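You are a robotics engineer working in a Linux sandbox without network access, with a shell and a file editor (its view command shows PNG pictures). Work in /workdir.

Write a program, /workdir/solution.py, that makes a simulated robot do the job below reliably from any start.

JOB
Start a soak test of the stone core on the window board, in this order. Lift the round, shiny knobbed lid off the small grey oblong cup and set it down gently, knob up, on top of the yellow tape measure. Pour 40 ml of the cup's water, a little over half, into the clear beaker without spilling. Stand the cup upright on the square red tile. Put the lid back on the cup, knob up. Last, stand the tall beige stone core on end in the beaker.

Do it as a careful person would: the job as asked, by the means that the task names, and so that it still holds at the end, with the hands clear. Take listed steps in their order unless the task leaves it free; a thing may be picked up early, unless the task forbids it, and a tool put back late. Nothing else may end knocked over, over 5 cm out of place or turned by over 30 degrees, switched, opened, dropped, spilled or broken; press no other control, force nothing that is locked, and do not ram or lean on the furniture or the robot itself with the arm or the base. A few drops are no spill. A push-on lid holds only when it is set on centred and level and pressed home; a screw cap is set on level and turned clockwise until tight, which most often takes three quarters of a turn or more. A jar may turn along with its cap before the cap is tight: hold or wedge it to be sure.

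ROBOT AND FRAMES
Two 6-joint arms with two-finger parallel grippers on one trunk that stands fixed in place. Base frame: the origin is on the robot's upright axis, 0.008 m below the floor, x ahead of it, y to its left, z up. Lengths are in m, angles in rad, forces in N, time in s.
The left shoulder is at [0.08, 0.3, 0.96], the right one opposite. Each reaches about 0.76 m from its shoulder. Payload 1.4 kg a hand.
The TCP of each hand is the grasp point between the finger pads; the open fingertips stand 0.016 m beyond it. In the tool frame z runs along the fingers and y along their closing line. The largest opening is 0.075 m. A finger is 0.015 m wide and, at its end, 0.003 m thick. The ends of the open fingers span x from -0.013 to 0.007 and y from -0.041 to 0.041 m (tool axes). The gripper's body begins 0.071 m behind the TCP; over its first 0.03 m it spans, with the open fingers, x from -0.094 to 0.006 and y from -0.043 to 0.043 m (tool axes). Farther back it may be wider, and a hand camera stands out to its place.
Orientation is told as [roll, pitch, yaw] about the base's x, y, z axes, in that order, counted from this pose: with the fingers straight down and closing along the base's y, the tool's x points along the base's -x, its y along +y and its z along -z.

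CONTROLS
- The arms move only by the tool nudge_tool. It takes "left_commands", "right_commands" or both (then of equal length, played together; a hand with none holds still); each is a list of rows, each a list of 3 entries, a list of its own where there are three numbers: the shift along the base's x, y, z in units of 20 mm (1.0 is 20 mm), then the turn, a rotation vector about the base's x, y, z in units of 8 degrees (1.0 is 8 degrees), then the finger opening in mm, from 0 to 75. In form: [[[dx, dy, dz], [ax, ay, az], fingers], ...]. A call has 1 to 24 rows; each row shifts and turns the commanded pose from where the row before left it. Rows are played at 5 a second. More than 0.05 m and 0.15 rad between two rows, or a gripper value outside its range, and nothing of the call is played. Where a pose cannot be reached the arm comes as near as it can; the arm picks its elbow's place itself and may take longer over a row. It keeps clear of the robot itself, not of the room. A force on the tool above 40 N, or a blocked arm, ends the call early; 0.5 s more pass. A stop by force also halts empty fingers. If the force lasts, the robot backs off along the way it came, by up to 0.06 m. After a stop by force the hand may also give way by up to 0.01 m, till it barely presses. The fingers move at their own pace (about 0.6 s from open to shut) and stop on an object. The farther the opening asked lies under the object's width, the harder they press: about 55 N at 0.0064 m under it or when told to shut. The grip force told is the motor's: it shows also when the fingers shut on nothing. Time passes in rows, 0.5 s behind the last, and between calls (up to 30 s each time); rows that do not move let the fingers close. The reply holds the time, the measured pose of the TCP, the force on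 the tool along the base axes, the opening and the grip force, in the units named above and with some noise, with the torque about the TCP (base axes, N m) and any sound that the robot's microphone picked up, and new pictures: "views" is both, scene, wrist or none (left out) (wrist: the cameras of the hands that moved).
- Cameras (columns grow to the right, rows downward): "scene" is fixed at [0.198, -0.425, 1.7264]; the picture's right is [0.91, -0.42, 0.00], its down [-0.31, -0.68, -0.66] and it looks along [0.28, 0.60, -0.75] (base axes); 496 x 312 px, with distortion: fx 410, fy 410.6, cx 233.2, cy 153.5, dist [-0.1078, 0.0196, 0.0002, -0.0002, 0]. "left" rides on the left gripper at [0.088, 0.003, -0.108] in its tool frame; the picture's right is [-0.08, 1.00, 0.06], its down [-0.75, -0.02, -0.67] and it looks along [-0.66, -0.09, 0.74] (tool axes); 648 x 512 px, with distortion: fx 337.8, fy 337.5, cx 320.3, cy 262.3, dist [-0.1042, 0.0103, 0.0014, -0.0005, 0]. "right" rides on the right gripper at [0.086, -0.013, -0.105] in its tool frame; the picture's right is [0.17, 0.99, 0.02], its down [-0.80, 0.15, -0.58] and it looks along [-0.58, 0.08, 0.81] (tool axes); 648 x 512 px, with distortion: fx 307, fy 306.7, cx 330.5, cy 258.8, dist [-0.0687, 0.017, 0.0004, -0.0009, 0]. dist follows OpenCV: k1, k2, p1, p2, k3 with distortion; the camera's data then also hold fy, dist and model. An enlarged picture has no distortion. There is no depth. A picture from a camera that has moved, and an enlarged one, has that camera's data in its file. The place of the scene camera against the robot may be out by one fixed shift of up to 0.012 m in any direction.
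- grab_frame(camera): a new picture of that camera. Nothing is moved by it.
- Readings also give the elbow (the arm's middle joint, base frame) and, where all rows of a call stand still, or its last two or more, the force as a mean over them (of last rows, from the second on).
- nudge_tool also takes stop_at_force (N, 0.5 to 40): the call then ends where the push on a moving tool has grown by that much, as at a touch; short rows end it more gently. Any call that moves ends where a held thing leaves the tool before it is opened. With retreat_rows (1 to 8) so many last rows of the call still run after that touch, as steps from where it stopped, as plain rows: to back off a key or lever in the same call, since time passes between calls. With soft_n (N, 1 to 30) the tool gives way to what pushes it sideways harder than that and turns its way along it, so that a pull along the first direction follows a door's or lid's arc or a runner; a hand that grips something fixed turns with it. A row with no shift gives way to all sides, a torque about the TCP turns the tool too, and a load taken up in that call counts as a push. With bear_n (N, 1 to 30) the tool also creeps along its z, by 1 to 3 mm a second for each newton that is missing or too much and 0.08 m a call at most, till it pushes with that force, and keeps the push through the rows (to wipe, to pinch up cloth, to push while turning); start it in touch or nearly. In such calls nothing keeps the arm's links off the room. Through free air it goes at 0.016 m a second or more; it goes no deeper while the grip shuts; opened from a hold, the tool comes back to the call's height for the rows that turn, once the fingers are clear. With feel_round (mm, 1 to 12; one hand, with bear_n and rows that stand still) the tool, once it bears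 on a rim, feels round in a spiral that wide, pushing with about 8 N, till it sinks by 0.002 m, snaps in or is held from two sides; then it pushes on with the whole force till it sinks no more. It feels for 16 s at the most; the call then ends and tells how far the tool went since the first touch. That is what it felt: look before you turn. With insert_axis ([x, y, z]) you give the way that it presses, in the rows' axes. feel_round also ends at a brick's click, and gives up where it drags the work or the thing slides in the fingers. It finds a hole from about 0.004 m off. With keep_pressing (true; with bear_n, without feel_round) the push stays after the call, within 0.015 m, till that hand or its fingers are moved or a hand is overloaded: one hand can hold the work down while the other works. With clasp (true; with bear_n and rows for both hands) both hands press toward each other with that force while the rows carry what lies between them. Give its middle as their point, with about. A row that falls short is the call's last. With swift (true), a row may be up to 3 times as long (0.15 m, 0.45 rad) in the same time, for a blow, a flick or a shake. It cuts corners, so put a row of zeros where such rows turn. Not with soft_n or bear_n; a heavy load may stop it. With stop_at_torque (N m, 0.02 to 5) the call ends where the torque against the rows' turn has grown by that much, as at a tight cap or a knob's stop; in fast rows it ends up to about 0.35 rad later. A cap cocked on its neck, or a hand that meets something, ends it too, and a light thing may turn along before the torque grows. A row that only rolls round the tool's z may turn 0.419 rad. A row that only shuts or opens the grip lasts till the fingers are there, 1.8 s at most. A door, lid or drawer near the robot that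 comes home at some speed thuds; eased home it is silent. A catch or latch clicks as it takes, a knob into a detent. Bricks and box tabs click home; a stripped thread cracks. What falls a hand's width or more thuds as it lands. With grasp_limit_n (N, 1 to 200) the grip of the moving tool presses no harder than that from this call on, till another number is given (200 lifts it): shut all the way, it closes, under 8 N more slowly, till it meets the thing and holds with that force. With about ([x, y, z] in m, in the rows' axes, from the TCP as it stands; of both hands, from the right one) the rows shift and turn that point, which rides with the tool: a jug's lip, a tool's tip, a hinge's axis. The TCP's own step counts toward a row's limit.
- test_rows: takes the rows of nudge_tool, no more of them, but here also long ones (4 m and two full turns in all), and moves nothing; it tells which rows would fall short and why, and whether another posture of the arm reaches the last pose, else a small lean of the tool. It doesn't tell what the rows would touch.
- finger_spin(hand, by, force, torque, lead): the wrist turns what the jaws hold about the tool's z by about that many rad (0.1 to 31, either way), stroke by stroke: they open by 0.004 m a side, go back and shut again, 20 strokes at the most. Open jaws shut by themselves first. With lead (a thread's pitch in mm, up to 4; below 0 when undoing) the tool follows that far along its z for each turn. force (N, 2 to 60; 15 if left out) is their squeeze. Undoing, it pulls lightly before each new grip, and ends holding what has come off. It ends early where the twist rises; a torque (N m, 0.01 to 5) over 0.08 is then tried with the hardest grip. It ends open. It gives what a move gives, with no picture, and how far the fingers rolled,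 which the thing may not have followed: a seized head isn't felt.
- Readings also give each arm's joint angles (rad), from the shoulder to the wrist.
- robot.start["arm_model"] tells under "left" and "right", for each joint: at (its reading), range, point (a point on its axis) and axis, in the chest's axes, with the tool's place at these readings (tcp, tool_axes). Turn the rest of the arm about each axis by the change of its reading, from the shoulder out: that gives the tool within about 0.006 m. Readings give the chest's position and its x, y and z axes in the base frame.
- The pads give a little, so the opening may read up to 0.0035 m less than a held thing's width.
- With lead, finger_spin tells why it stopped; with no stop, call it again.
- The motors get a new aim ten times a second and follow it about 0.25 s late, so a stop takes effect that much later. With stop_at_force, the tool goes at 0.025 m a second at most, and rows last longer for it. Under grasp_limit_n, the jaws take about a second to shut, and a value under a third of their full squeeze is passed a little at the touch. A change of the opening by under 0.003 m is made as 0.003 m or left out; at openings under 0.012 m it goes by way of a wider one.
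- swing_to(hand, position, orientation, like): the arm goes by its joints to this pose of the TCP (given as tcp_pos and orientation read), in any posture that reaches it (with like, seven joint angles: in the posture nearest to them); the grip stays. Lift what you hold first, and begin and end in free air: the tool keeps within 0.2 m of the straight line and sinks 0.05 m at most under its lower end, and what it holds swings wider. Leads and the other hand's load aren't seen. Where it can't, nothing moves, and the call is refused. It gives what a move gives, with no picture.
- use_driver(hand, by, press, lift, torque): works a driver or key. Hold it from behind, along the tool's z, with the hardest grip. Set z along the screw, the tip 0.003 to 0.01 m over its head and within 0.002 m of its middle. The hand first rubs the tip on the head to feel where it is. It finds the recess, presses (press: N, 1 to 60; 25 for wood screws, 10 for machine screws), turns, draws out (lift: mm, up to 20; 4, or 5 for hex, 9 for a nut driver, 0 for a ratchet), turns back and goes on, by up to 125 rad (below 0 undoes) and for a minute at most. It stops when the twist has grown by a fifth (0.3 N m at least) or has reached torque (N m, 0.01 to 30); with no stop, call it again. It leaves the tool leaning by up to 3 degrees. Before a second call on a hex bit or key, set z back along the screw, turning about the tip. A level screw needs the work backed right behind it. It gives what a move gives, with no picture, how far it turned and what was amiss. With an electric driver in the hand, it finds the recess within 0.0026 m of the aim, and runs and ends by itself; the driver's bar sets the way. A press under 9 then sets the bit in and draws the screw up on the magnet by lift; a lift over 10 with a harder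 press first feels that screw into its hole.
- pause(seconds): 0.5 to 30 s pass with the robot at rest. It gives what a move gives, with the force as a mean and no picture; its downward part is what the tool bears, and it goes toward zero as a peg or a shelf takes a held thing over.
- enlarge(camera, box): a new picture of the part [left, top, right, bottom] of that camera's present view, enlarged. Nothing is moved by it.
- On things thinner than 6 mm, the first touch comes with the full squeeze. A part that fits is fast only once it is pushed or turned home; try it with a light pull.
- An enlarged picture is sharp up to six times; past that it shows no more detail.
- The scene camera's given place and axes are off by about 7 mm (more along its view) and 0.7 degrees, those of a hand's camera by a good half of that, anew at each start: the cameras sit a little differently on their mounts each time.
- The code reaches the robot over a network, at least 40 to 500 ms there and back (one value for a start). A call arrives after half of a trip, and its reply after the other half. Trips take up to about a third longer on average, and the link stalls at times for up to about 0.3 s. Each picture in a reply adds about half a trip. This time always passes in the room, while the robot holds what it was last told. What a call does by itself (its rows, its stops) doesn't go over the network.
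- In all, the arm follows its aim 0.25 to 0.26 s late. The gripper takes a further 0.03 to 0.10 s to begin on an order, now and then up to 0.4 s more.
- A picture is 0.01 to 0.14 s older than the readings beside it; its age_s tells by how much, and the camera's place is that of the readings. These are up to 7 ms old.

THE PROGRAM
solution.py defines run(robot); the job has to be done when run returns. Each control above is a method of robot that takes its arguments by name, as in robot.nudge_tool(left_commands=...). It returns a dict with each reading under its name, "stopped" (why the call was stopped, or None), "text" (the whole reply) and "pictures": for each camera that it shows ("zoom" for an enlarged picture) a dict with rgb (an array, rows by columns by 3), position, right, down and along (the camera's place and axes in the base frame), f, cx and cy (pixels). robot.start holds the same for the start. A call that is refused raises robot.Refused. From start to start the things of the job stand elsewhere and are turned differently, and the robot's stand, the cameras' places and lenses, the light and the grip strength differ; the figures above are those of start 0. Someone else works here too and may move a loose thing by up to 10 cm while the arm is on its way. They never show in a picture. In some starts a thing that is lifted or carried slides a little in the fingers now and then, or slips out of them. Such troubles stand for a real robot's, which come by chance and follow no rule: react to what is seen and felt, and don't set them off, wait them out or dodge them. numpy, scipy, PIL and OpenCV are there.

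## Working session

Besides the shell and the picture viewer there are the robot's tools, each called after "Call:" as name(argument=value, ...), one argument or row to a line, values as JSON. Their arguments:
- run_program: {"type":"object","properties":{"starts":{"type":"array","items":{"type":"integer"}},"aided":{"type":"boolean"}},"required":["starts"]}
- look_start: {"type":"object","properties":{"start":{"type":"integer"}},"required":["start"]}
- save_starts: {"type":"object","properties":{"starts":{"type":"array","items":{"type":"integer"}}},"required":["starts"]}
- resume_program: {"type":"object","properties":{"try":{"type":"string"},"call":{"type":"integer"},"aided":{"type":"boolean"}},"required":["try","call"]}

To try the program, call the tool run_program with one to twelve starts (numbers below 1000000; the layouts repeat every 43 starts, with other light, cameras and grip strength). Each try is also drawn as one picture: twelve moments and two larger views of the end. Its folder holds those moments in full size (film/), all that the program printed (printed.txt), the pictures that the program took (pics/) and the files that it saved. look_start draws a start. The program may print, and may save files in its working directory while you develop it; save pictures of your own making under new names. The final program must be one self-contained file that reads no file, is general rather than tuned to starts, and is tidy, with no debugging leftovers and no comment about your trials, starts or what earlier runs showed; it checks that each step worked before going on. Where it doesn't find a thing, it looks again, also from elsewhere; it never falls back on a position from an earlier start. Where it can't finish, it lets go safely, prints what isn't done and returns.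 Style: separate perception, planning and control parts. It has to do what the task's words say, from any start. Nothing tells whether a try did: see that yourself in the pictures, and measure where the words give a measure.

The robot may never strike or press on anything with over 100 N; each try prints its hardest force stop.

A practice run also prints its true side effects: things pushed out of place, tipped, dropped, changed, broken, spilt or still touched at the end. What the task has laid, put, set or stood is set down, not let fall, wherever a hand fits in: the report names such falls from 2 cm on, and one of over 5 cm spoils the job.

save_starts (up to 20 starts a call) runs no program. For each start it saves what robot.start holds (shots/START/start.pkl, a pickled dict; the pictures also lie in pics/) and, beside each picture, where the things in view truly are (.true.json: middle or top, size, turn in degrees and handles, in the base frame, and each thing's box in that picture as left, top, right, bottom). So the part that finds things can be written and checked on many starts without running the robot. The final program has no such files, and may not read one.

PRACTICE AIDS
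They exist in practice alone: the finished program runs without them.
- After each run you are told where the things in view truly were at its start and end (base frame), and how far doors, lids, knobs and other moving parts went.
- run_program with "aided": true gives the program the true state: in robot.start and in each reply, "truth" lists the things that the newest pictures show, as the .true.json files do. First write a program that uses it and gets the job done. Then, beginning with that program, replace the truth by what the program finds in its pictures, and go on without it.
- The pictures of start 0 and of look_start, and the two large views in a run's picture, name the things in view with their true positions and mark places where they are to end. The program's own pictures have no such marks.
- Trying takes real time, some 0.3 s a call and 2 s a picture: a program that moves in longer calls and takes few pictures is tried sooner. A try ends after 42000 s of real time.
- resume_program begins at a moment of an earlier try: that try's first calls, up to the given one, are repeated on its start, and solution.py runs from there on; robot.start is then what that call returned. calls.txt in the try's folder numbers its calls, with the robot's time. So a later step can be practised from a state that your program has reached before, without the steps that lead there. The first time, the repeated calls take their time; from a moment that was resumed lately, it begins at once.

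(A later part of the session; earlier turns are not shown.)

```bash
cd /workdir && cat src/90_job.py src/40_finding.py
```

```text
# ======================================================================================
# The job
# ======================================================================================

def station(x, y, z, pitch, heading, roll=0):
    """A tool pose, with its angles in degrees."""
    return pose([x, y, z], aimed(pitch * DEG, heading * DEG, roll * DEG))


# Where the hands rest, and the poses from which each first looks over the board.
RESTS = {"left": station(0.23, 0.44, 1.04, 15, 42), "right": station(0.2, -0.46, 1.0, 12, -46)}
TOURS = {
    "left": [station(0.30, 0.30, 1.08, 25, -5, -10), station(0.34, 0.18, 1.07, 30, -65, -60),
             station(0.39, 0.26, 1.17, 40, -5, -80), station(0.30, 0.20, 1.07, 30, 20, -30),
             station(0.25, 0.13, 1.14, 35, -25, -20), station(0.37, 0.09, 1.08, 40, 20, 70),
             station(0.30, 0.28, 1.07, 30, 40, 70), station(0.38, 0.04, 1.08, 30, -40, 80)],
    "right": [station(0.24, -0.14, 1.1, 28, 45), station(0.34, -0.02, 1.1, 30, 25, -40),
              station(0.33, 0.0, 1.15, 36, 60, 10), station(0.36, -0.08, 1.09, 30, 75, 60)]}


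@dataclass
class Water:
    """The cup's water at first and now; None where it has yet to be measured."""
    full: float = None
    left: float = None


class Job:
    """The steps in their order. A step that goes wrong is taken up again from how things stand."""

    TRIES = 8
    SHORTFALL = 5 * ML

    def __init__(self, robot):
        self.left, self.right = self.hands = [Hand(robot, side) for side in ("left", "right")]
        self.hand, self.scene, self.water = self.left, None, Water()

    def run(self):
        steps = [(self.survey, "find the things"),
                 (self.lid_aside, "set the lid on the tape measure"),
                 (self.dose, "pour 40 ml into the beaker and stand the cup on the tile"),
                 (self.lid_back, "put the lid back on the cup"),
                 (self.core_in, "stand the core in the beaker"),
                 (self.confirm, "check that all still stands in its place")]
        while steps and self.attempt(steps[0][0]):
            print("Done:", steps.pop(0)[1])
        self.attempt(self.withdraw)
        for _, words in steps:
            print("NOT done:", words)

    def attempt(self, step):
        for _ in range(self.TRIES):
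            try:
                step()
                return True
            except Trouble as trouble:
                print("Trouble:", trouble)
                with suppress(Trouble):
                    if isinstance(trouble, BadGrip):
                        self.set_aside()
                    else:
                        self.hand.back_off()
        return False

    def survey(self):
        """Bring the hands up clear of the board, and look over it with the left one."""
        if self.left.aim[2, 3] < 1:
            drawn_in = station(0.24, *self.right.aim[1:3, 3], 12, 0)
            self.right.follow(line(drawn_in, RESTS["right"]), BRISK)
            self.left.move(station(0.29, 0.3, 1.06, 18, 0), BRISK)
        views = self.tour(self.left)
        self.scene = self.left.scene = Scene(Board(views, 0.85))
        self.left.aim = self.left.tool
        self.scene.discover(views)
        for view in views[::3]:
            self.scene.board.align(view, self.scene.screens())
        self.search()

    def lid_aside(self):
        self.bring(self.scene.lid, Place(self.scene.tape))

    def dose(self):
        """Pour, stand the cup on the tile, and check by the water that is left in it."""
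        water = self.water
        for _ in range(4):
            pour = water.full is None or water.left is not None
            self.bring(self.scene.cup, Place(self.scene.tile), pour)
            water.left = self.hand.measure_water()
            print(f"Poured {(water.full - water.left) / ML:.1f} ml of {water.full / ML:.1f} ml.")
            if water.full - water.left > DOSE - self.SHORTFALL:
                return
        raise Trouble("too little water was poured")

    def lid_back(self):
        self.bring(self.scene.lid, Place(self.scene.cup))

    def core_in(self):
        self.bring(self.scene.core, Place(self.scene.beaker, inside=True))

    def confirm(self):
        """Look at the cup once more, and put right what has been moved meanwhile."""
        cup, on_tile = self.scene.cup, Place(self.scene.tile)
        self.search()
        if not self.hand.held:
            self.use(self.left)
            self.hand.inspect(cup, self.hand.aim)
        if not on_tile.holds(cup):
            self.lid_aside()
            self.bring(cup, on_tile)
        self.lid_back()
        self.core_in()

    def bring(self, thing, place, pour=False):
        """Move a thing to its place, after any moves that have to make way for that."""
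        self.search()
        for _ in range(4):
            if self.hand.held is not thing:
                self.set_aside()
                if place.holds(thing) and not pour:
                    return
                move = Tactics(self.scene, self.hands).next_move(thing, place, pour)
                self.use(move.arm)
                if move.place is place and pour and self.water.full is None:
                    self.water.full = self.water.left = self.hand.measure_water()
                self.hand.take(move)
                if move.place is not place:
                    self.hand.put(move.place)
                    continue
            if pour:
                if self.water.full is None or self.hand.grasps is not GRASPS[CUP][0]:
                    raise BadGrip("the cup wasn't taken up for pouring")
                self.hand.pour(self.water, self.water.full - DOSE)
            self.hand.put(place)
            return
        raise Trouble(f"the {thing.name} can't be got at")

    def set_aside(self):
        """Set down what the hand holds, on a free spot."""
        if self.hand.held:
            self.hand.put(Tactics(self.scene, self.hands).parking(self.hand))

    def use(self, hand):
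        """Let the other hand rest, and get this one ready."""
        if hand is not self.hand:
            self.rest()
            self.hand = hand
        if hand.scene is None:
            views = self.tour(hand)
            screens = self.scene.screens()
            if not any(self.scene.board.align(view, screens, 80) for view in views):
                raise Trouble(f"the {hand.side} hand's camera doesn't show the board")
            for reach, view in product((25, 8), views):
                self.scene.board.align(view, screens, reach)
            hand.scene, hand.aim = self.scene, hand.tool

    @staticmethod
    def tour(hand):
        views = []
        for goal in TOURS[hand.side]:
            hand.swing(goal)
            views.append(hand.picture())
        calibrate_mount(views)
        return views

    def search(self):
        """Look for missing things: at their last place, and then ever farther from it."""
        board = self.scene.board
        spots = apply(board.frame, np.column_stack(grid(0.13, np.arange(0.2, 0.8, 0.11), 0)))
        for thing in self.scene.things:
            if thing.missing:
                self.use(self.hand if self.hand.held else self.left)
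                nearest_first = spots[np.argsort(norm(spots - thing.foot, axis=1))]
                self.hand.search(thing, [[*thing.foot[:2], board.height], *nearest_first])

    def rest(self):
        if self.hand.scene:
            self.hand.go(RESTS[self.hand.side])
        else:
            self.hand.swing(RESTS[self.hand.side])

    def withdraw(self):
        self.set_aside()
        self.rest()


def run(robot):
    Job(robot).run()
# ======================================================================================
# Perception: finding the things
# ======================================================================================

def stencil(mark, yaw):
    """The grain of a turned ring, to lay over the overhead grain."""
    corners = mark @ about(2, yaw).T
    points, tangents, _ = edge_points([(corners, np.roll(corners, -1, 0), 0)], 0.0005)
    half = int(abs(corners[:, :2]).max() / COARSE.step) + 3
    columns, rows = np.round(points[:, :2] / COARSE.step).astype(int).T + half
    directions = doubled(tangents).mean(0) - doubled(tangents)
    image = np.zeros((2 * half + 1, 2 * half + 1, 2), np.float32)
    np.add.at(image, (rows, columns), directions / len(points))
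    return cv2.GaussianBlur(image, (0, 0), 0.6)


def spot(shape, views, foot, area, count):
    """The likeliest poses of an upright shape with its foot at a height, by its marks."""
    yaws = [0] if shape.round else np.arange(0, 180, 7.5) * DEG
    scores = np.zeros((len(yaws), *area.shape), np.float32)
    for mark in shape.rings(shape.marks):
        edges = cv2.split(overhead_grain(views, foot + mark[0, 2]))
        for score, yaw in zip(scores, yaws):
            for image, kernel in zip(edges, cv2.split(stencil(mark, yaw))):
                score += cv2.filter2D(image, -1, kernel, borderType=cv2.BORDER_CONSTANT)
    best = scores.max(0)
    rows, columns = np.nonzero(area & (best == cv2.dilate(best, np.ones((9, 9)))))
    return [pose(COARSE.places(np.array([columns[k], rows[k]]), foot),
                 about(2, yaws[scores[:, rows[k], columns[k]].argmax()]))
            for k in np.argsort(-best[rows, columns])[:count]]


def gauge(view, cup):
    """How much water stands in the upright cup, by the highest clear waterline in a view."""
    freedoms = np.diag([0.001, 0.001, 0.001, 0.002, 0.002, 0.01])
    frame = OutlineFitter(cup.shape.outline, [view], freedoms).refine(cup.pose).pose
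    levels, scores = np.arange(HOLLOW.FLOOR + 0.001, 0.6 * HOLLOW.RIM, 0.0002), []
    for level in levels:
        corners = HOLLOW.waterline(level)
        points, tangents, shades = edge_points([(corners, np.roll(corners, -1, 0), -1)], 0.001)
        seen = HOLLOW.shows(apply(inv(frame), view.eye), points) & view.sees(apply(frame, points))
        scores.append(0)
        if seen.sum() >= 15:
            outline = apply(frame, points[seen]), tangents[seen] @ frame[:3, :3].T, shades[seen]
            probe = EdgeProbe(view, outline, 4)
            telling = probe.slopes(cup.foot, np.eye(6)[[2]])[:, 0]**2
            scores[-1] = np.average(probe.nearest(np.zeros(seen.sum()), 1.2)[1], weights=telling)
    peaks = find_peaks(scores, height=max(0.2, 0.6 * max(scores)), prominence=0.05)[0]
    if not len(peaks):
        raise Trouble("the water in the cup doesn't show")
    return HOLLOW.volume(levels[peaks[-1]])


def seat(view, thing, grip):
    """A held thing's pose in the tool frame: as it was, unless a view shows that it slid.

    None if it doesn't show near there.
    """
    view = view.carried_to(np.eye(4))
    points = thing.shape.outline(apply(inv(grip), view.eye))[0]
    for slide in (0.004, 0.012):
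        freedoms = np.diag([slide, 0.0005, slide, 0.01, 15 * slide, 0.01])
        freedoms[3:, :3] = np.cross(freedoms[3:, 3:], grip[:3, 3])
        fit = OutlineFitter(thing.shape.outline, [view], freedoms).fit(grip)
        if fit.support > 0.5:
            shift = view.project(apply(fit.pose, points)) - view.project(apply(grip, points))
            return fit.pose if norm(np.median(shift, 0)) > 3 else grip
    return None


class Scene:
    """The things on the board, kept up to date from every view."""

    def __init__(self, board):
        self.board = board
        self.tile = Thing("tile", TILE, 0.85)
        self.core = Thing("core", CORE, 0.7, mass=0.68)
        self.tape = Thing("tape measure", TAPE, 0.58)
        self.beaker = Thing("beaker", BEAKER, 0.48)
        self.lid = Thing("lid", LID, 0.64, mass=0.09)
        self.cup = Thing("cup", CUP, 0.55, mass=0.16)
        self.things = [self.lid, self.cup, self.tape, self.core, self.beaker, self.tile]

    def screens(self, *ignored):
        """What may hide a thing."""
        return [solid for thing in self.things
                if not (thing.missing or thing in ignored or thing is self.beaker)
                for solid in thing.solids()]

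    def obstacles(self, *ignored):
        """What a hand has to keep clear of. A missing thing may stand anywhere near its place."""
        frame, tall = self.board.frame, (-0.4, 0.9)
        left = max(apply(inv(frame) @ thing.pose, thing.shape.corners)[:, 1].max()
                   for thing in self.things)
        board = box((-0.005, 0.5), (0, 1.4), (-0.4, 0))
        window = box((BOARD_DEPTH, 0.6), (0, 1.4), tall)
        reveal = np.r_[box([0.04], (-0.7, 0.02), tall), box([0.3], (-0.7, 0.14), tall)]
        clutter = box((0.02, 0.3), (left + 0.005, 1.4), (0, 0.27))
        solids = [Solid(apply(frame, part)) for part in (board, window, reveal, clutter)]
        for thing in self.things:
            if thing.missing:
                around = np.r_[ring(0, 0.13, count=12), ring(thing.shape.height, 0.13, count=12)]
                solids.append(Solid(thing.foot + around))
            elif thing not in ignored:
                solids += thing.solids()
        return solids

    def discover(self, views):
        """Find all things in views from all round, and the size of the tape measure."""
        for thing in 2 * self.things:
            if thing.missing:
                self.find(thing, views)
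        fits = {}
        for self.tape.shape in map(TAPE.scaled, np.arange(0.94, 1.13, 0.015)):
            fits[self.tape.shape] = self._fitter(self.tape, views).refine(self._grounded(self.tape))
        self.tape.shape = max(fits, key=lambda shape: fits[shape].score)
        self.tape.pose = fits[self.tape.shape].pose

    def find(self, thing, views):
        """Look for a thing all over the board; tell whether it was found."""
        fitter = self._fitter(thing, views)
        area = self.board.covers(COARSE.plane(self.board.height), 0.005)
        fits = [fitter.refine(frame) for foot in self._footings(thing)
                for frame in spot(thing.shape, views, foot, area, 3)]
        fits = [fit for fit in fits if fit.shown > 0.5 and fit.support > thing.least]
        if fits:
            thing.pose, thing.missing = max(fits, key=lambda fit: fit.score).pose, False
        return bool(fits)

    def update(self, view, held=None):
        """Learn from a new view; gives the things that it showed."""
        self.board.align(view, self.screens())
        seen = [thing for thing in self.things if thing is not held and self.check(thing, view)]
        off = self.lid.foot - self.tape.top
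        if not self.lid.missing and self.lid is not held and abs(off[2]) < 0.002:
            # The tape measure hardly shows under the lid, which marks its place instead.
            self.tape.pose = shifted(self.tape.pose, off * (norm(off) > 0.025))
            self.tape.missing = False
        return seen

    def check(self, thing, view):
        """Follow a thing in a view; tell whether it was seen."""
        if thing.missing:
            return self.find(thing, [view])
        fit = self._fitter(thing, [view]).fit(self._grounded(thing))
        in_place = norm(fit.pose[:3, 3] - thing.foot) < 0.007
        if fit.shown > (0.3 if in_place else 0.5) and fit.support > thing.least - 0.12 * in_place:
            if not in_place or fit.shown > (0.8 if thing is self.tape else 0.45):
                thing.pose = fit.pose
            return True
        thing.missing = fit.shown > 0.5
        return thing.missing and self.find(thing, [view])

    def _fitter(self, thing, views):
        freedoms = np.diag([0.005, 0.005, 0.0003, 0, 0, 0 if thing.shape.round else 0.08])
        return OutlineFitter(thing.shape.outline, views, freedoms, self.screens(thing))

    def _footings(self, thing):
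        """The heights at which a thing may stand."""
        tile, cup = TILE.height, CUP.height
        rises = {self.lid: [cup, self.tape.shape.height, tile + cup, 0, tile],
                 self.cup: [0, tile], self.core: [0, BEAKER_FLOOR]}
        return self.board.height + np.array(rises.get(thing, [0]))

    def _grounded(self, thing):
        """A thing's pose, set upright on the nearest footing."""
        footings = self._footings(thing)
        foot = footings[abs(footings - thing.foot[2]).argmin()]
        return pose([*thing.foot[:2], foot], about(2, bearing(thing.pose[:3, 0])))
```

```bash
cd /workdir && cat src/00_head.py src/10_geometry.py src/20_robot.py src/25_things.py
```

```text
"""Start a soak test: lid aside, 40 ml into the beaker, cup on the tile, lid back, core in.

The parts, in order: geometry, models of the robot and the things, perception, planning,
control, and the job itself. Lengths are in m, angles in rad, poses are 4 x 4 matrices.
"""
from contextlib import contextmanager, suppress
from copy import copy
from dataclasses import dataclass, field, replace
from functools import cached_property, lru_cache, partial
from itertools import combinations, product, zip_longest

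import cv2
import numpy as np
from numpy.linalg import inv, norm
from scipy.optimize import brentq
from scipy.signal import find_peaks
from scipy.spatial import ConvexHull
from scipy.spatial.transform import Rotation

DEG = np.pi / 180
ML = 1e-6
DOSE = 40 * ML
UP = np.array([0.0, 0.0, 1.0])


class Trouble(Exception):
    """A step did not work."""


class BadGrip(Trouble):
    """A hand can't do its task with the grip that it has."""
# ======================================================================================
# Geometry
# ======================================================================================

def turn(vector):
    """The rotation matrices of rotation vectors."""
    vector = np.asarray(vector, float)
    matrices = Rotation.from_rotvec(vector.reshape(-1, 3)).as_matrix()
    return matrices.reshape(vector.shape[:-1] + (3, 3))


def turn_of(matrix):
    """The rotation vectors of rotation matrices."""
    return Rotation.from_matrix(matrix).as_rotvec()


def about(axis, angle):
    """Rotations about the x (0), y (1) or z (2) axis."""
    angle = np.asarray(angle, float)
    i, j = (axis + 1) % 3, (axis + 2) % 3
    matrix = np.zeros(angle.shape + (3, 3))
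    matrix[..., axis, axis] = 1
    matrix[..., i, i] = matrix[..., j, j] = np.cos(angle)
    matrix[..., j, i] = np.sin(angle)
    matrix[..., i, j] = -matrix[..., j, i]
    return matrix


def pose(position=(0, 0, 0), rotation=np.eye(3)):
    """Poses from positions and rotations."""
    position = np.asarray(position, float)
    result = np.zeros(np.broadcast_shapes(position.shape[:-1], rotation.shape[:-2]) + (4, 4))
    result[..., :3, :3], result[..., :3, 3], result[..., 3, 3] = rotation, position, 1
    return result


def apply(frame, points):
    """Points of a frame (or of each of many frames) in the frame's parent."""
    points = np.asarray(points, float)
    if points.ndim == 1:
        return frame[..., :3, :3] @ points + frame[..., :3, 3]
    return points @ np.swapaxes(frame[..., :3, :3], -1, -2) + frame[..., None, :3, 3]


def shifted(frame, shift):
    """Poses moved along the parent's axes."""
    return pose(frame[..., :3, 3] + shift, frame[..., :3, :3])


def nudged(frame, step):
    """A pose shifted by step[:3] and turned on the spot by step[3:], in the parent's axes."""
    return pose(frame[:3, 3] + step[..., :3], turn(step[..., 3:]) @ frame[:3, :3])


def step_between(first, second):
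    """The steps that nudge the first poses into the second ones."""
    rotation = second[..., :3, :3] @ np.swapaxes(first[..., :3, :3], -1, -2)
    return np.concatenate([(second - first)[..., :3, 3], turn_of(rotation)], -1)


def line(*stations, count=12):
    """Poses along straight lines through the stations."""
    shares = np.linspace(0, 1, count)[:, None]
    return np.vstack([nudged(first, shares * step_between(first, second))
                      for first, second in zip(stations, stations[1:])])


def arc(first, second, centre, count=24):
    """Poses from the first to the second that swing round an upright axis through the centre."""
    swings = np.linspace(*(bearing(end[:3, 3] - centre) for end in (first, second)), count)
    frames = pose(centre, about(2, swings))
    return frames @ line(inv(frames[0]) @ first, inv(frames[-1]) @ second, count=count)


def lean(frame):
    """The angle between a frame's z axis and the vertical."""
    return np.arccos(np.clip(frame[..., 2, 2], -1, 1))


def bearing(vector):
    """The compass angle of vectors in the level plane."""
    return np.arctan2(vector[..., 1], vector[..., 0])


def grid(*axes):
    """All combinations of the values, as one flat array for each argument."""
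    return [values.ravel() for values in np.meshgrid(*axes, indexing="ij")]


def box(xs, ys, zs):
    """The corners of a box."""
    return np.array(list(product(xs, ys, zs)), float)


def skin(corners, spacing):
    """Points spread over the edges of the corners' convex hull."""
    ends = corners[ConvexHull(corners).simplices]
    points = np.linspace(ends, np.roll(ends, 1, 1), 12).reshape(-1, 3)
    return points[np.unique(np.round(points / spacing), axis=0, return_index=True)[1]]


class Solid:
    """The convex hull of some points, as an obstacle to hands and to sight."""

    def __init__(self, points):
        planes = ConvexHull(points).equations
        planes = planes[np.unique(planes.round(3), axis=0, return_index=True)[1]]
        self.normals = planes[:, :3].astype(np.float32)
        self.offsets = planes[:, 3:].astype(np.float32)
        self.bounds = points.min(0), points.max(0)

    def _heights(self, points):
        return self.normals @ points.reshape(-1, 3).astype(np.float32).T + self.offsets

    def distance(self, points, far=0.04):
        """How far points lie outside at least, up to a limit; negative inside."""
        near = ((points > self.bounds[0] - far) & (points < self.bounds[1] + far)).all(-1)
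        result = np.full(near.shape, far)
        result[near] = np.minimum(self._heights(points[near]).max(0), far)
        return result

    def hides(self, eye, points):
        """Whether the solid lies between the eye and each of the points."""
        near, far = self._heights(np.broadcast_to(eye, points.shape)), self._heights(points)
        crossing = near / np.where(near == far, 1e-9, near - far)
        enters = np.where(near >= far, crossing, 0).max(0, initial=0)
        leaves = np.where(near < far, crossing, 1).min(0, initial=1)
        return (enters < leaves).reshape(points.shape[:-1])
# ======================================================================================
# Model of the robot
# ======================================================================================

JOINTS = [0, 1, 3, 4, 5, 6]
FINGERS_DOWN = np.diag([-1.0, 1.0, -1.0])
WIDE_OPEN = 0.075

# One finger in the tool frame, with y counted outward from its pad.
FINGER = np.array([
    [0.007, 0, 0.016], [0.007, 0.004, 0.016], [-0.008, 0, 0.016], [-0.008, 0.004, 0.016],
    [0.007, 0, -0.071], [0.007, 0.025, -0.071], [0.007, 0.025, -0.053],
    [-0.088, 0, -0.071], [-0.088, 0.025, -0.071]])
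PALM = box((-0.094, 0.006), (-0.047, 0.047), (-0.102, -0.071))
MOTOR = box((-0.074, -0.014), (-0.03, 0.03), (-0.16, -0.1))
CAMERA = box((-0.014, 0, 0.014), (-0.014, 0.014), (-0.03, -0.015, 0))
ARM_RADIUS = 0.04
DECK = box((-0.3, 0.16), (-0.45, 0.45), (0, 0.9))
# The edges of a finger that the hand's camera sees, as chains of points.
FINGER_EDGES = [[[0.0061, 0.0009, 0.0147], [0.0056, 0.0029, 0.015], [0.0061, 0.0075, -0.0128],
                 [0.0066, 0.0237, -0.0531]],
                [[-0.0171, 0.0002, 0.0029], [-0.0511, 0.0025, -0.0347]]]


def aimed(pitch, heading, roll=0.0):
    """Tool rotations: the fingers swung up from straight down toward a heading, and rolled."""
    return about(2, heading) @ about(1, -np.asarray(pitch)) @ FINGERS_DOWN @ about(2, roll)


def both_fingers(points, opening):
    """Points of one finger, on each of the two fingers."""
    return [(np.asarray(points) + [0, opening / 2, 0]) * [1, side, 1] for side in (1, -1)]


@lru_cache(16)
def hand_solids(opening):
    """The hand's parts in the tool frame."""
    return [Solid(part) for part in both_fingers(FINGER, opening) + [PALM, MOTOR]]


@dataclass
class Posture:
    """What an arm's motors tell at one moment, its load (kg), and the way each joint last went."""
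    tool: np.ndarray
    joints: np.ndarray
    opening: float = WIDE_OPEN
    load: float = 0.0
    way: np.ndarray = field(default_factory=lambda: np.zeros(6))


class Linkage:
    """The kinematics of one arm. Joint angles are counted alike for both arms."""

    MASSES = np.array([1.4, 1.0, 0.85, 0.6])

    def __init__(self, start, side):
        model = start["arm_model"][side]
        mirror = -1 if side == "left" else 1
        ranges = np.array(model["range"])[JOINTS].T - [0, 0, 0, 0, np.pi / 2, 0]
        self.limits = np.sort(ranges * [mirror, 1, 1, 1, mirror, mirror], axis=0)
        foot, shoulder, elbow, wrist, swivel, roll = np.array(model["point"])[JOINTS]
        axes, tcp = np.array(model["tool_axes"]), np.array(model["tcp"])
        self.base = np.r_[foot[:2], shoulder[2]] + start["chest position"]
        self.tilt = np.eye(3)
        self.offset = norm((shoulder - foot)[:2])
        self.upper, self.fore = norm(elbow - shoulder), norm(wrist - elbow)
        self.straight = model["at"][3] - np.arccos(
            (elbow - shoulder) @ (wrist - elbow) / self.upper / self.fore)
        self.neck = norm(np.cross(swivel - wrist, model["axis"][5]))
        self.swivel = np.array([axes[0] @ (roll - tcp), 0, axes[2] @ (swivel - tcp)])

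    def forward(self, joints):
        """The tool's pose, the places of shoulder, elbow, wrist and swivel, the joints' axes."""
        q = np.moveaxis(joints, -1, 0)
        yaw = self.tilt @ about(2, q[0])
        neck = yaw @ about(1, q[1] + q[2] + q[3])
        tool = neck @ about(0, q[4]) @ about(2, q[5])
        shoulder = self.base + self.offset * yaw[..., 0]
        elbow = shoulder + self.upper * (yaw @ about(1, q[1]))[..., 2]
        wrist = elbow + self.fore * (yaw @ about(1, q[1] + q[2] - self.straight))[..., 2]
        swivel = wrist + self.neck * neck[..., 2]
        axes = [yaw[..., 2], yaw[..., 1], yaw[..., 1], yaw[..., 1], neck[..., 0], tool[..., 2]]
        return (pose(swivel - tool @ self.swivel, tool),
                np.stack([shoulder, elbow, wrist, swivel], -2), np.stack(axes, -2))

    def inverse(self, tool):
        """Joint angles for tool poses, and the angle left to the nearest limit or full stretch."""
        swivel = (apply(tool, self.swivel) - self.base) @ self.tilt
        yaw = bearing(swivel)
        local = about(2, -yaw) @ self.tilt.T @ tool[..., :3, :3]
        neck = np.arctan2(local[..., 0, 2], local[..., 2, 2]) % (2 * np.pi)
        out = norm(swivel[..., :2], axis=-1) - self.offset - self.neck * np.sin(neck)
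        up = swivel[..., 2] - self.neck * np.cos(neck)
        cosine = (out**2 + up**2 - self.upper**2 - self.fore**2) / (2 * self.upper * self.fore)
        bend = np.arccos(np.clip(cosine, -1, 1))
        shoulder = np.arctan2(out, up) - np.arctan2(
            self.fore * np.sin(bend), self.upper + self.fore * np.cos(bend))
        elbow = bend + self.straight
        joints = np.stack([yaw, shoulder, elbow, neck - shoulder - elbow,
                           -np.arcsin(np.clip(local[..., 1, 2], -1, 1)),
                           np.arctan2(local[..., 1, 0], local[..., 1, 1])], -1)
        spare = np.minimum(joints - self.limits[0], self.limits[1] - joints)
        spare[..., 4] -= 0.2
        return joints, np.minimum(spare.min(-1), (bend - 0.3) / 2 - np.maximum(cosine - 1, 0))

    def torques(self, joints, load, masses=MASSES):
        """The torque of gravity on each joint, from the links' masses and a load (kg)."""
        tool, places, axes = self.forward(joints)
        shoulder, elbow, wrist, swivel = np.moveaxis(places, -2, 0)
        centres = np.stack([(shoulder + elbow) / 2, (elbow + wrist) / 2, swivel,
                            apply(tool, PALM.mean(0)), tool[..., :3, 3]], -2)
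        pivots = np.array([0, 0, 1, 2, 3, 3])
        borne = 9.81 * np.r_[masses, load] * (np.arange(5) >= pivots[:, None])
        levers = borne @ centres - borne.sum(1)[:, None] * places[..., pivots, :]
        return (np.cross(levers, -UP) * axes).sum(-1)


class ArmErrors:
    """How an arm and its camera truly stand against their readings.

    The values: six joint offsets, a shift and a tilt of the arm's base, and the step that
    corrects the camera's place in the tool frame.
    """

    OFFSETS, SHIFT, TILT, MOUNT = slice(0, 6), slice(6, 9), slice(9, 11), slice(11, 17)
    SPREAD = np.array([0.01] * 3 + [0.05] * 3 + [0.008] * 3 + [0.003, 0.02]
                      + [0.0005] * 3 + [0.005] * 3)
    DRIFT = np.array([0.0004] * 3 + [0.001] * 3 + [0] * 11)
    # The gears' give (rad for each N m), and their play toward gravity and against the last move.
    GIVE = np.array([0, 0.00065, 0.0012, 0.0046, 0.0046, 0.0046])
    PLAY = np.array([0, 0, 0, 0, 0.0028, 0])
    BACKLASH = np.array([0.0024, 0, 0, 0, 0.0006, 0.0006])

    def __init__(self, linkage):
        self.nominal = linkage
        self.values, self.covariance = np.zeros(len(self.SPREAD)), np.diag(self.SPREAD**2)

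    @property
    def linkage(self):
        """The arm's kinematics, from where its base truly stands."""
        linkage = copy(self.nominal)
        linkage.base = linkage.base + self.values[self.SHIFT]
        linkage.tilt = turn([*self.values[self.TILT], 0])
        linkage.limits = np.clip(linkage.limits + self.values[self.OFFSETS], *linkage.limits)
        return linkage

    def offsets(self, joints, load, way):
        """The true joint angles less their readings."""
        torques = self.nominal.torques(joints, load)
        return (self.values[self.OFFSETS] + self.GIVE * torques
                + self.PLAY * np.tanh(torques / 0.05) - self.BACKLASH * way)

    def true_tool(self, posture):
        """Where the tool truly is."""
        offsets = self.offsets(posture.joints, posture.load, posture.way)
        return self.linkage.forward(posture.joints + offsets)[0]

    def correct(self, camera, posture):
        """The true poses of the hand's camera and of the tool."""
        tool, mount = self.true_tool(posture), inv(posture.tool) @ camera
        return tool @ nudged(np.eye(4), self.values[self.MOUNT]) @ mount, tool
# ======================================================================================
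# Models of the things
# ======================================================================================

def ring(height, half_length, half_width=None, radius=None, count=40):
    """A level circle, or a level oblong with round corners."""
    half_width, radius = half_width or half_length, radius or half_length
    angles = (np.arange(count) + 0.5) * 2 * np.pi / count
    outward = np.c_[np.cos(angles), np.sin(angles)]
    corners = np.sign(outward) * [half_length - radius, half_width - radius]
    return np.c_[corners + radius * outward / np.cos(np.pi / count), np.full(count, height)]


def edge_points(edges, spacing):
    """Points, tangents and shades along groups of straight edges, each (begins, ends, shade).

    The shade is 1 if an edge is lighter on its right, -1 if on its left, 0 if that isn't known.
    """
    begins, ends = (np.vstack([group[k] for group in edges]) for k in (0, 1))
    shades = np.concatenate([np.full(len(group[0]), group[2]) for group in edges])
    lengths = norm(ends - begins, axis=1)
    run = np.cumsum(lengths)
    places = np.arange(spacing / 2, run[-1], spacing)
    edge = np.searchsorted(run, places)
    tangents = (ends - begins)[edge] / lengths[edge, None]
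    return ends[edge] - (run[edge] - places)[:, None] * tangents, tangents, shades[edge]


class Shape:
    """A thing's form, with the origin in the middle of its foot and x along its length.

    Each convex part is a stack of rings (mm). Lines are rings that show from above besides the
    parts' contours, each with its shade: 1 if it is lighter outside. Marks are the rings that
    the thing is first spotted by.
    """

    def __init__(self, parts, lines, marks, size=1.0):
        self.parts, self.lines, self.marks, self.size = parts, lines, marks, size
        self.meshes = [self.rings(part) for part in parts]
        self.hulls = [self.rings(part, 12).reshape(-1, 3) for part in parts]
        self.corners = np.vstack(self.hulls)
        self.skin = skin(self.corners, 0.03)
        self.height = self.corners[:, 2].max()
        self.round = len(marks[0]) == 2

    def rings(self, rows, count=40):
        return np.array([ring(*np.multiply(row, self.size / 1000), count=count) for row in rows])

    def scaled(self, size):
        return Shape(self.parts, self.lines, self.marks, size)

    def outline(self, eye):
        """Points, tangents and shades of the edges that show from the eye."""
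        edges = [(*pair, 0) for mesh in self.meshes for pair in self._contour(mesh, eye)]
        edges += [(line, np.roll(line, -1, 0), shade)
                  for line, shade in zip(self.rings(self.lines), self.lines.values())
                  if eye[2] > line[0, 2]]
        return edge_points(edges, 0.0025)

    @staticmethod
    def _contour(mesh, eye):
        beside = np.roll(mesh, -1, 1)
        normals = np.cross((beside - mesh)[1:], np.diff(mesh, axis=0))
        facing = (normals * (eye - mesh[1:])).sum(-1) > 0
        bands = np.vstack([eye[2] < mesh[0, :, 2], facing, eye[2] > mesh[-1, :, 2]])
        level, rising = bands[1:] != bands[:-1], facing != np.roll(facing, 1, 1)
        return (mesh[level], beside[level]), (mesh[:-1][rising], mesh[1:][rising])


LID = Shape([[(0, 26), (3, 34), (3.6, 34), (7.5, 6)], [(8, 3.5), (17, 3.5)],
             [(17.6, 5.5), (19, 9.3), (25, 9.3), (26.6, 5.5)]], {}, [(3.3, 34)])
CUP = Shape([[(0, 39.3, 19.3, 5), (1.5, 42.7, 22.7, 8.3), (5, 44.2, 24.2, 9.8),
              (73.8, 50, 30, 11), (75, 49.2, 29.2, 10.2)]],
            {(74.7, 47.5, 27.5, 8.5): 1}, [(75, 48.7, 28.7, 10)])
BEAKER = Shape([[(0, 37.4), (89.5, 41)]],
               {(89.5, 37.5): 1, (89.5, 41): -1, (2.6, 35.1): -1}, [(89.5, 39.2), (2.6, 35.1)])
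CORE = Shape([[(0, 27), (2.7, 27.7), (142.5, 27.7), (145, 25.2)]], {}, [(143, 27.3)])
TILE = Shape([[(0, 75, 75, 3), (17, 75, 75, 3), (19.5, 73, 73, 3)]], {}, [(18, 74.5, 74.5, 3)])
TAPE = Shape([[(0, 28, 21, 5), (4.6, 34, 28, 10), (12, 37.4, 29.4, 14.4),
               (37.6, 37.4, 29.4, 14.4), (47, 34.6, 26, 11.6), (52, 25, 17, 5)]],
             {(53, 13.6, 13.6, 1): 0}, [(54, 14, 14, 1), (44, 37, 29, 13)], 1.03)
SEARCHED = Shape([[(0, 80), (90, 80)]], {}, [(0, 80)])
BEAKER_FLOOR = 0.003


@dataclass(eq=False)
class Thing:
    """A thing of the job. While it is missing, its pose is where it was last seen.

    It counts as seen where its outline has the least support. Its mass is in kg.
    """
    name: str
    shape: Shape
    least: float
    mass: float = 0.0
    pose: np.ndarray = field(default_factory=pose)
    missing: bool = True

    @property
    def foot(self):
        return self.pose[:3, 3]

    @property
    def top(self):
        return apply(self.pose, self.shape.height * UP)

    @contextmanager
    def supposed(self, frame):
        """Let it stand elsewhere for a while, in thought."""
        self.pose, real = frame, self.pose
        try:
            yield
        finally:
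            self.pose = real

    def solids(self, frame=None):
        """Its parts, where it stands or at another pose."""
        return [Solid(apply(self.pose if frame is None else frame, hull))
                for hull in self.shape.hulls]


class Hollow:
    """The inside of the cup, in the cup's frame."""

    FLOOR, RIM, SLOPE = 0.003, 0.075, 0.084
    # Water stops running while it still stands this high over the lip.
    MENISCUS = 0.002

    def __init__(self):
        self.rim = self.waterline(self.RIM)
        self.mouth = Solid(np.r_[self.rim - 0.01 * UP, self.rim + 0.01 * UP])

    def waterline(self, level):
        inward = (self.RIM - level) * self.SLOPE
        return ring(level, 0.0475 - inward, 0.0275 - inward, 0.0085 - inward / 5)

    def volume(self, level, up=UP):
        """The volume under a level, which is counted along the direction that is up."""
        floor = self.waterline(self.FLOOR)
        begins, ends = np.r_[floor, floor], np.r_[self.rim, np.roll(floor, 1, 0)]
        first, second = begins @ up - level, ends @ up - level
        cut = first * second < 0
        shares = first[cut] / (first - second)[cut]
        wet = np.r_[floor[floor @ up < level], begins[cut] + shares[:, None] * (ends - begins)[cut]]
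        return ConvexHull(wet, qhull_options="QJ").volume if cut.any() else 0.0

    def capacity(self, rotation):
        """What the cup keeps when it is tilted like this."""
        up = rotation[2]
        return self.volume(min((self.rim @ up).min() + self.MENISCUS, 0.9 * self.RIM * up[2]), up)

    def tilt_for(self, capacity, side):
        """How far the cup has to be tilted toward a side of its own to keep only so much."""
        return brentq(lambda tilt: self.capacity(about(1, tilt) @ about(2, -side)) - capacity,
                      25 * DEG, 88 * DEG, xtol=1e-4)

    def shows(self, eye, points):
        """Whether points in it show through its mouth."""
        rise = np.maximum(eye[..., 2:], self.RIM + 1e-3) - points[..., 2:]
        crossings = points + (eye - points) * (self.RIM - points[..., 2:]) / rise
        return self.mouth.distance(crossings) < -0.002


HOLLOW = Hollow()
```

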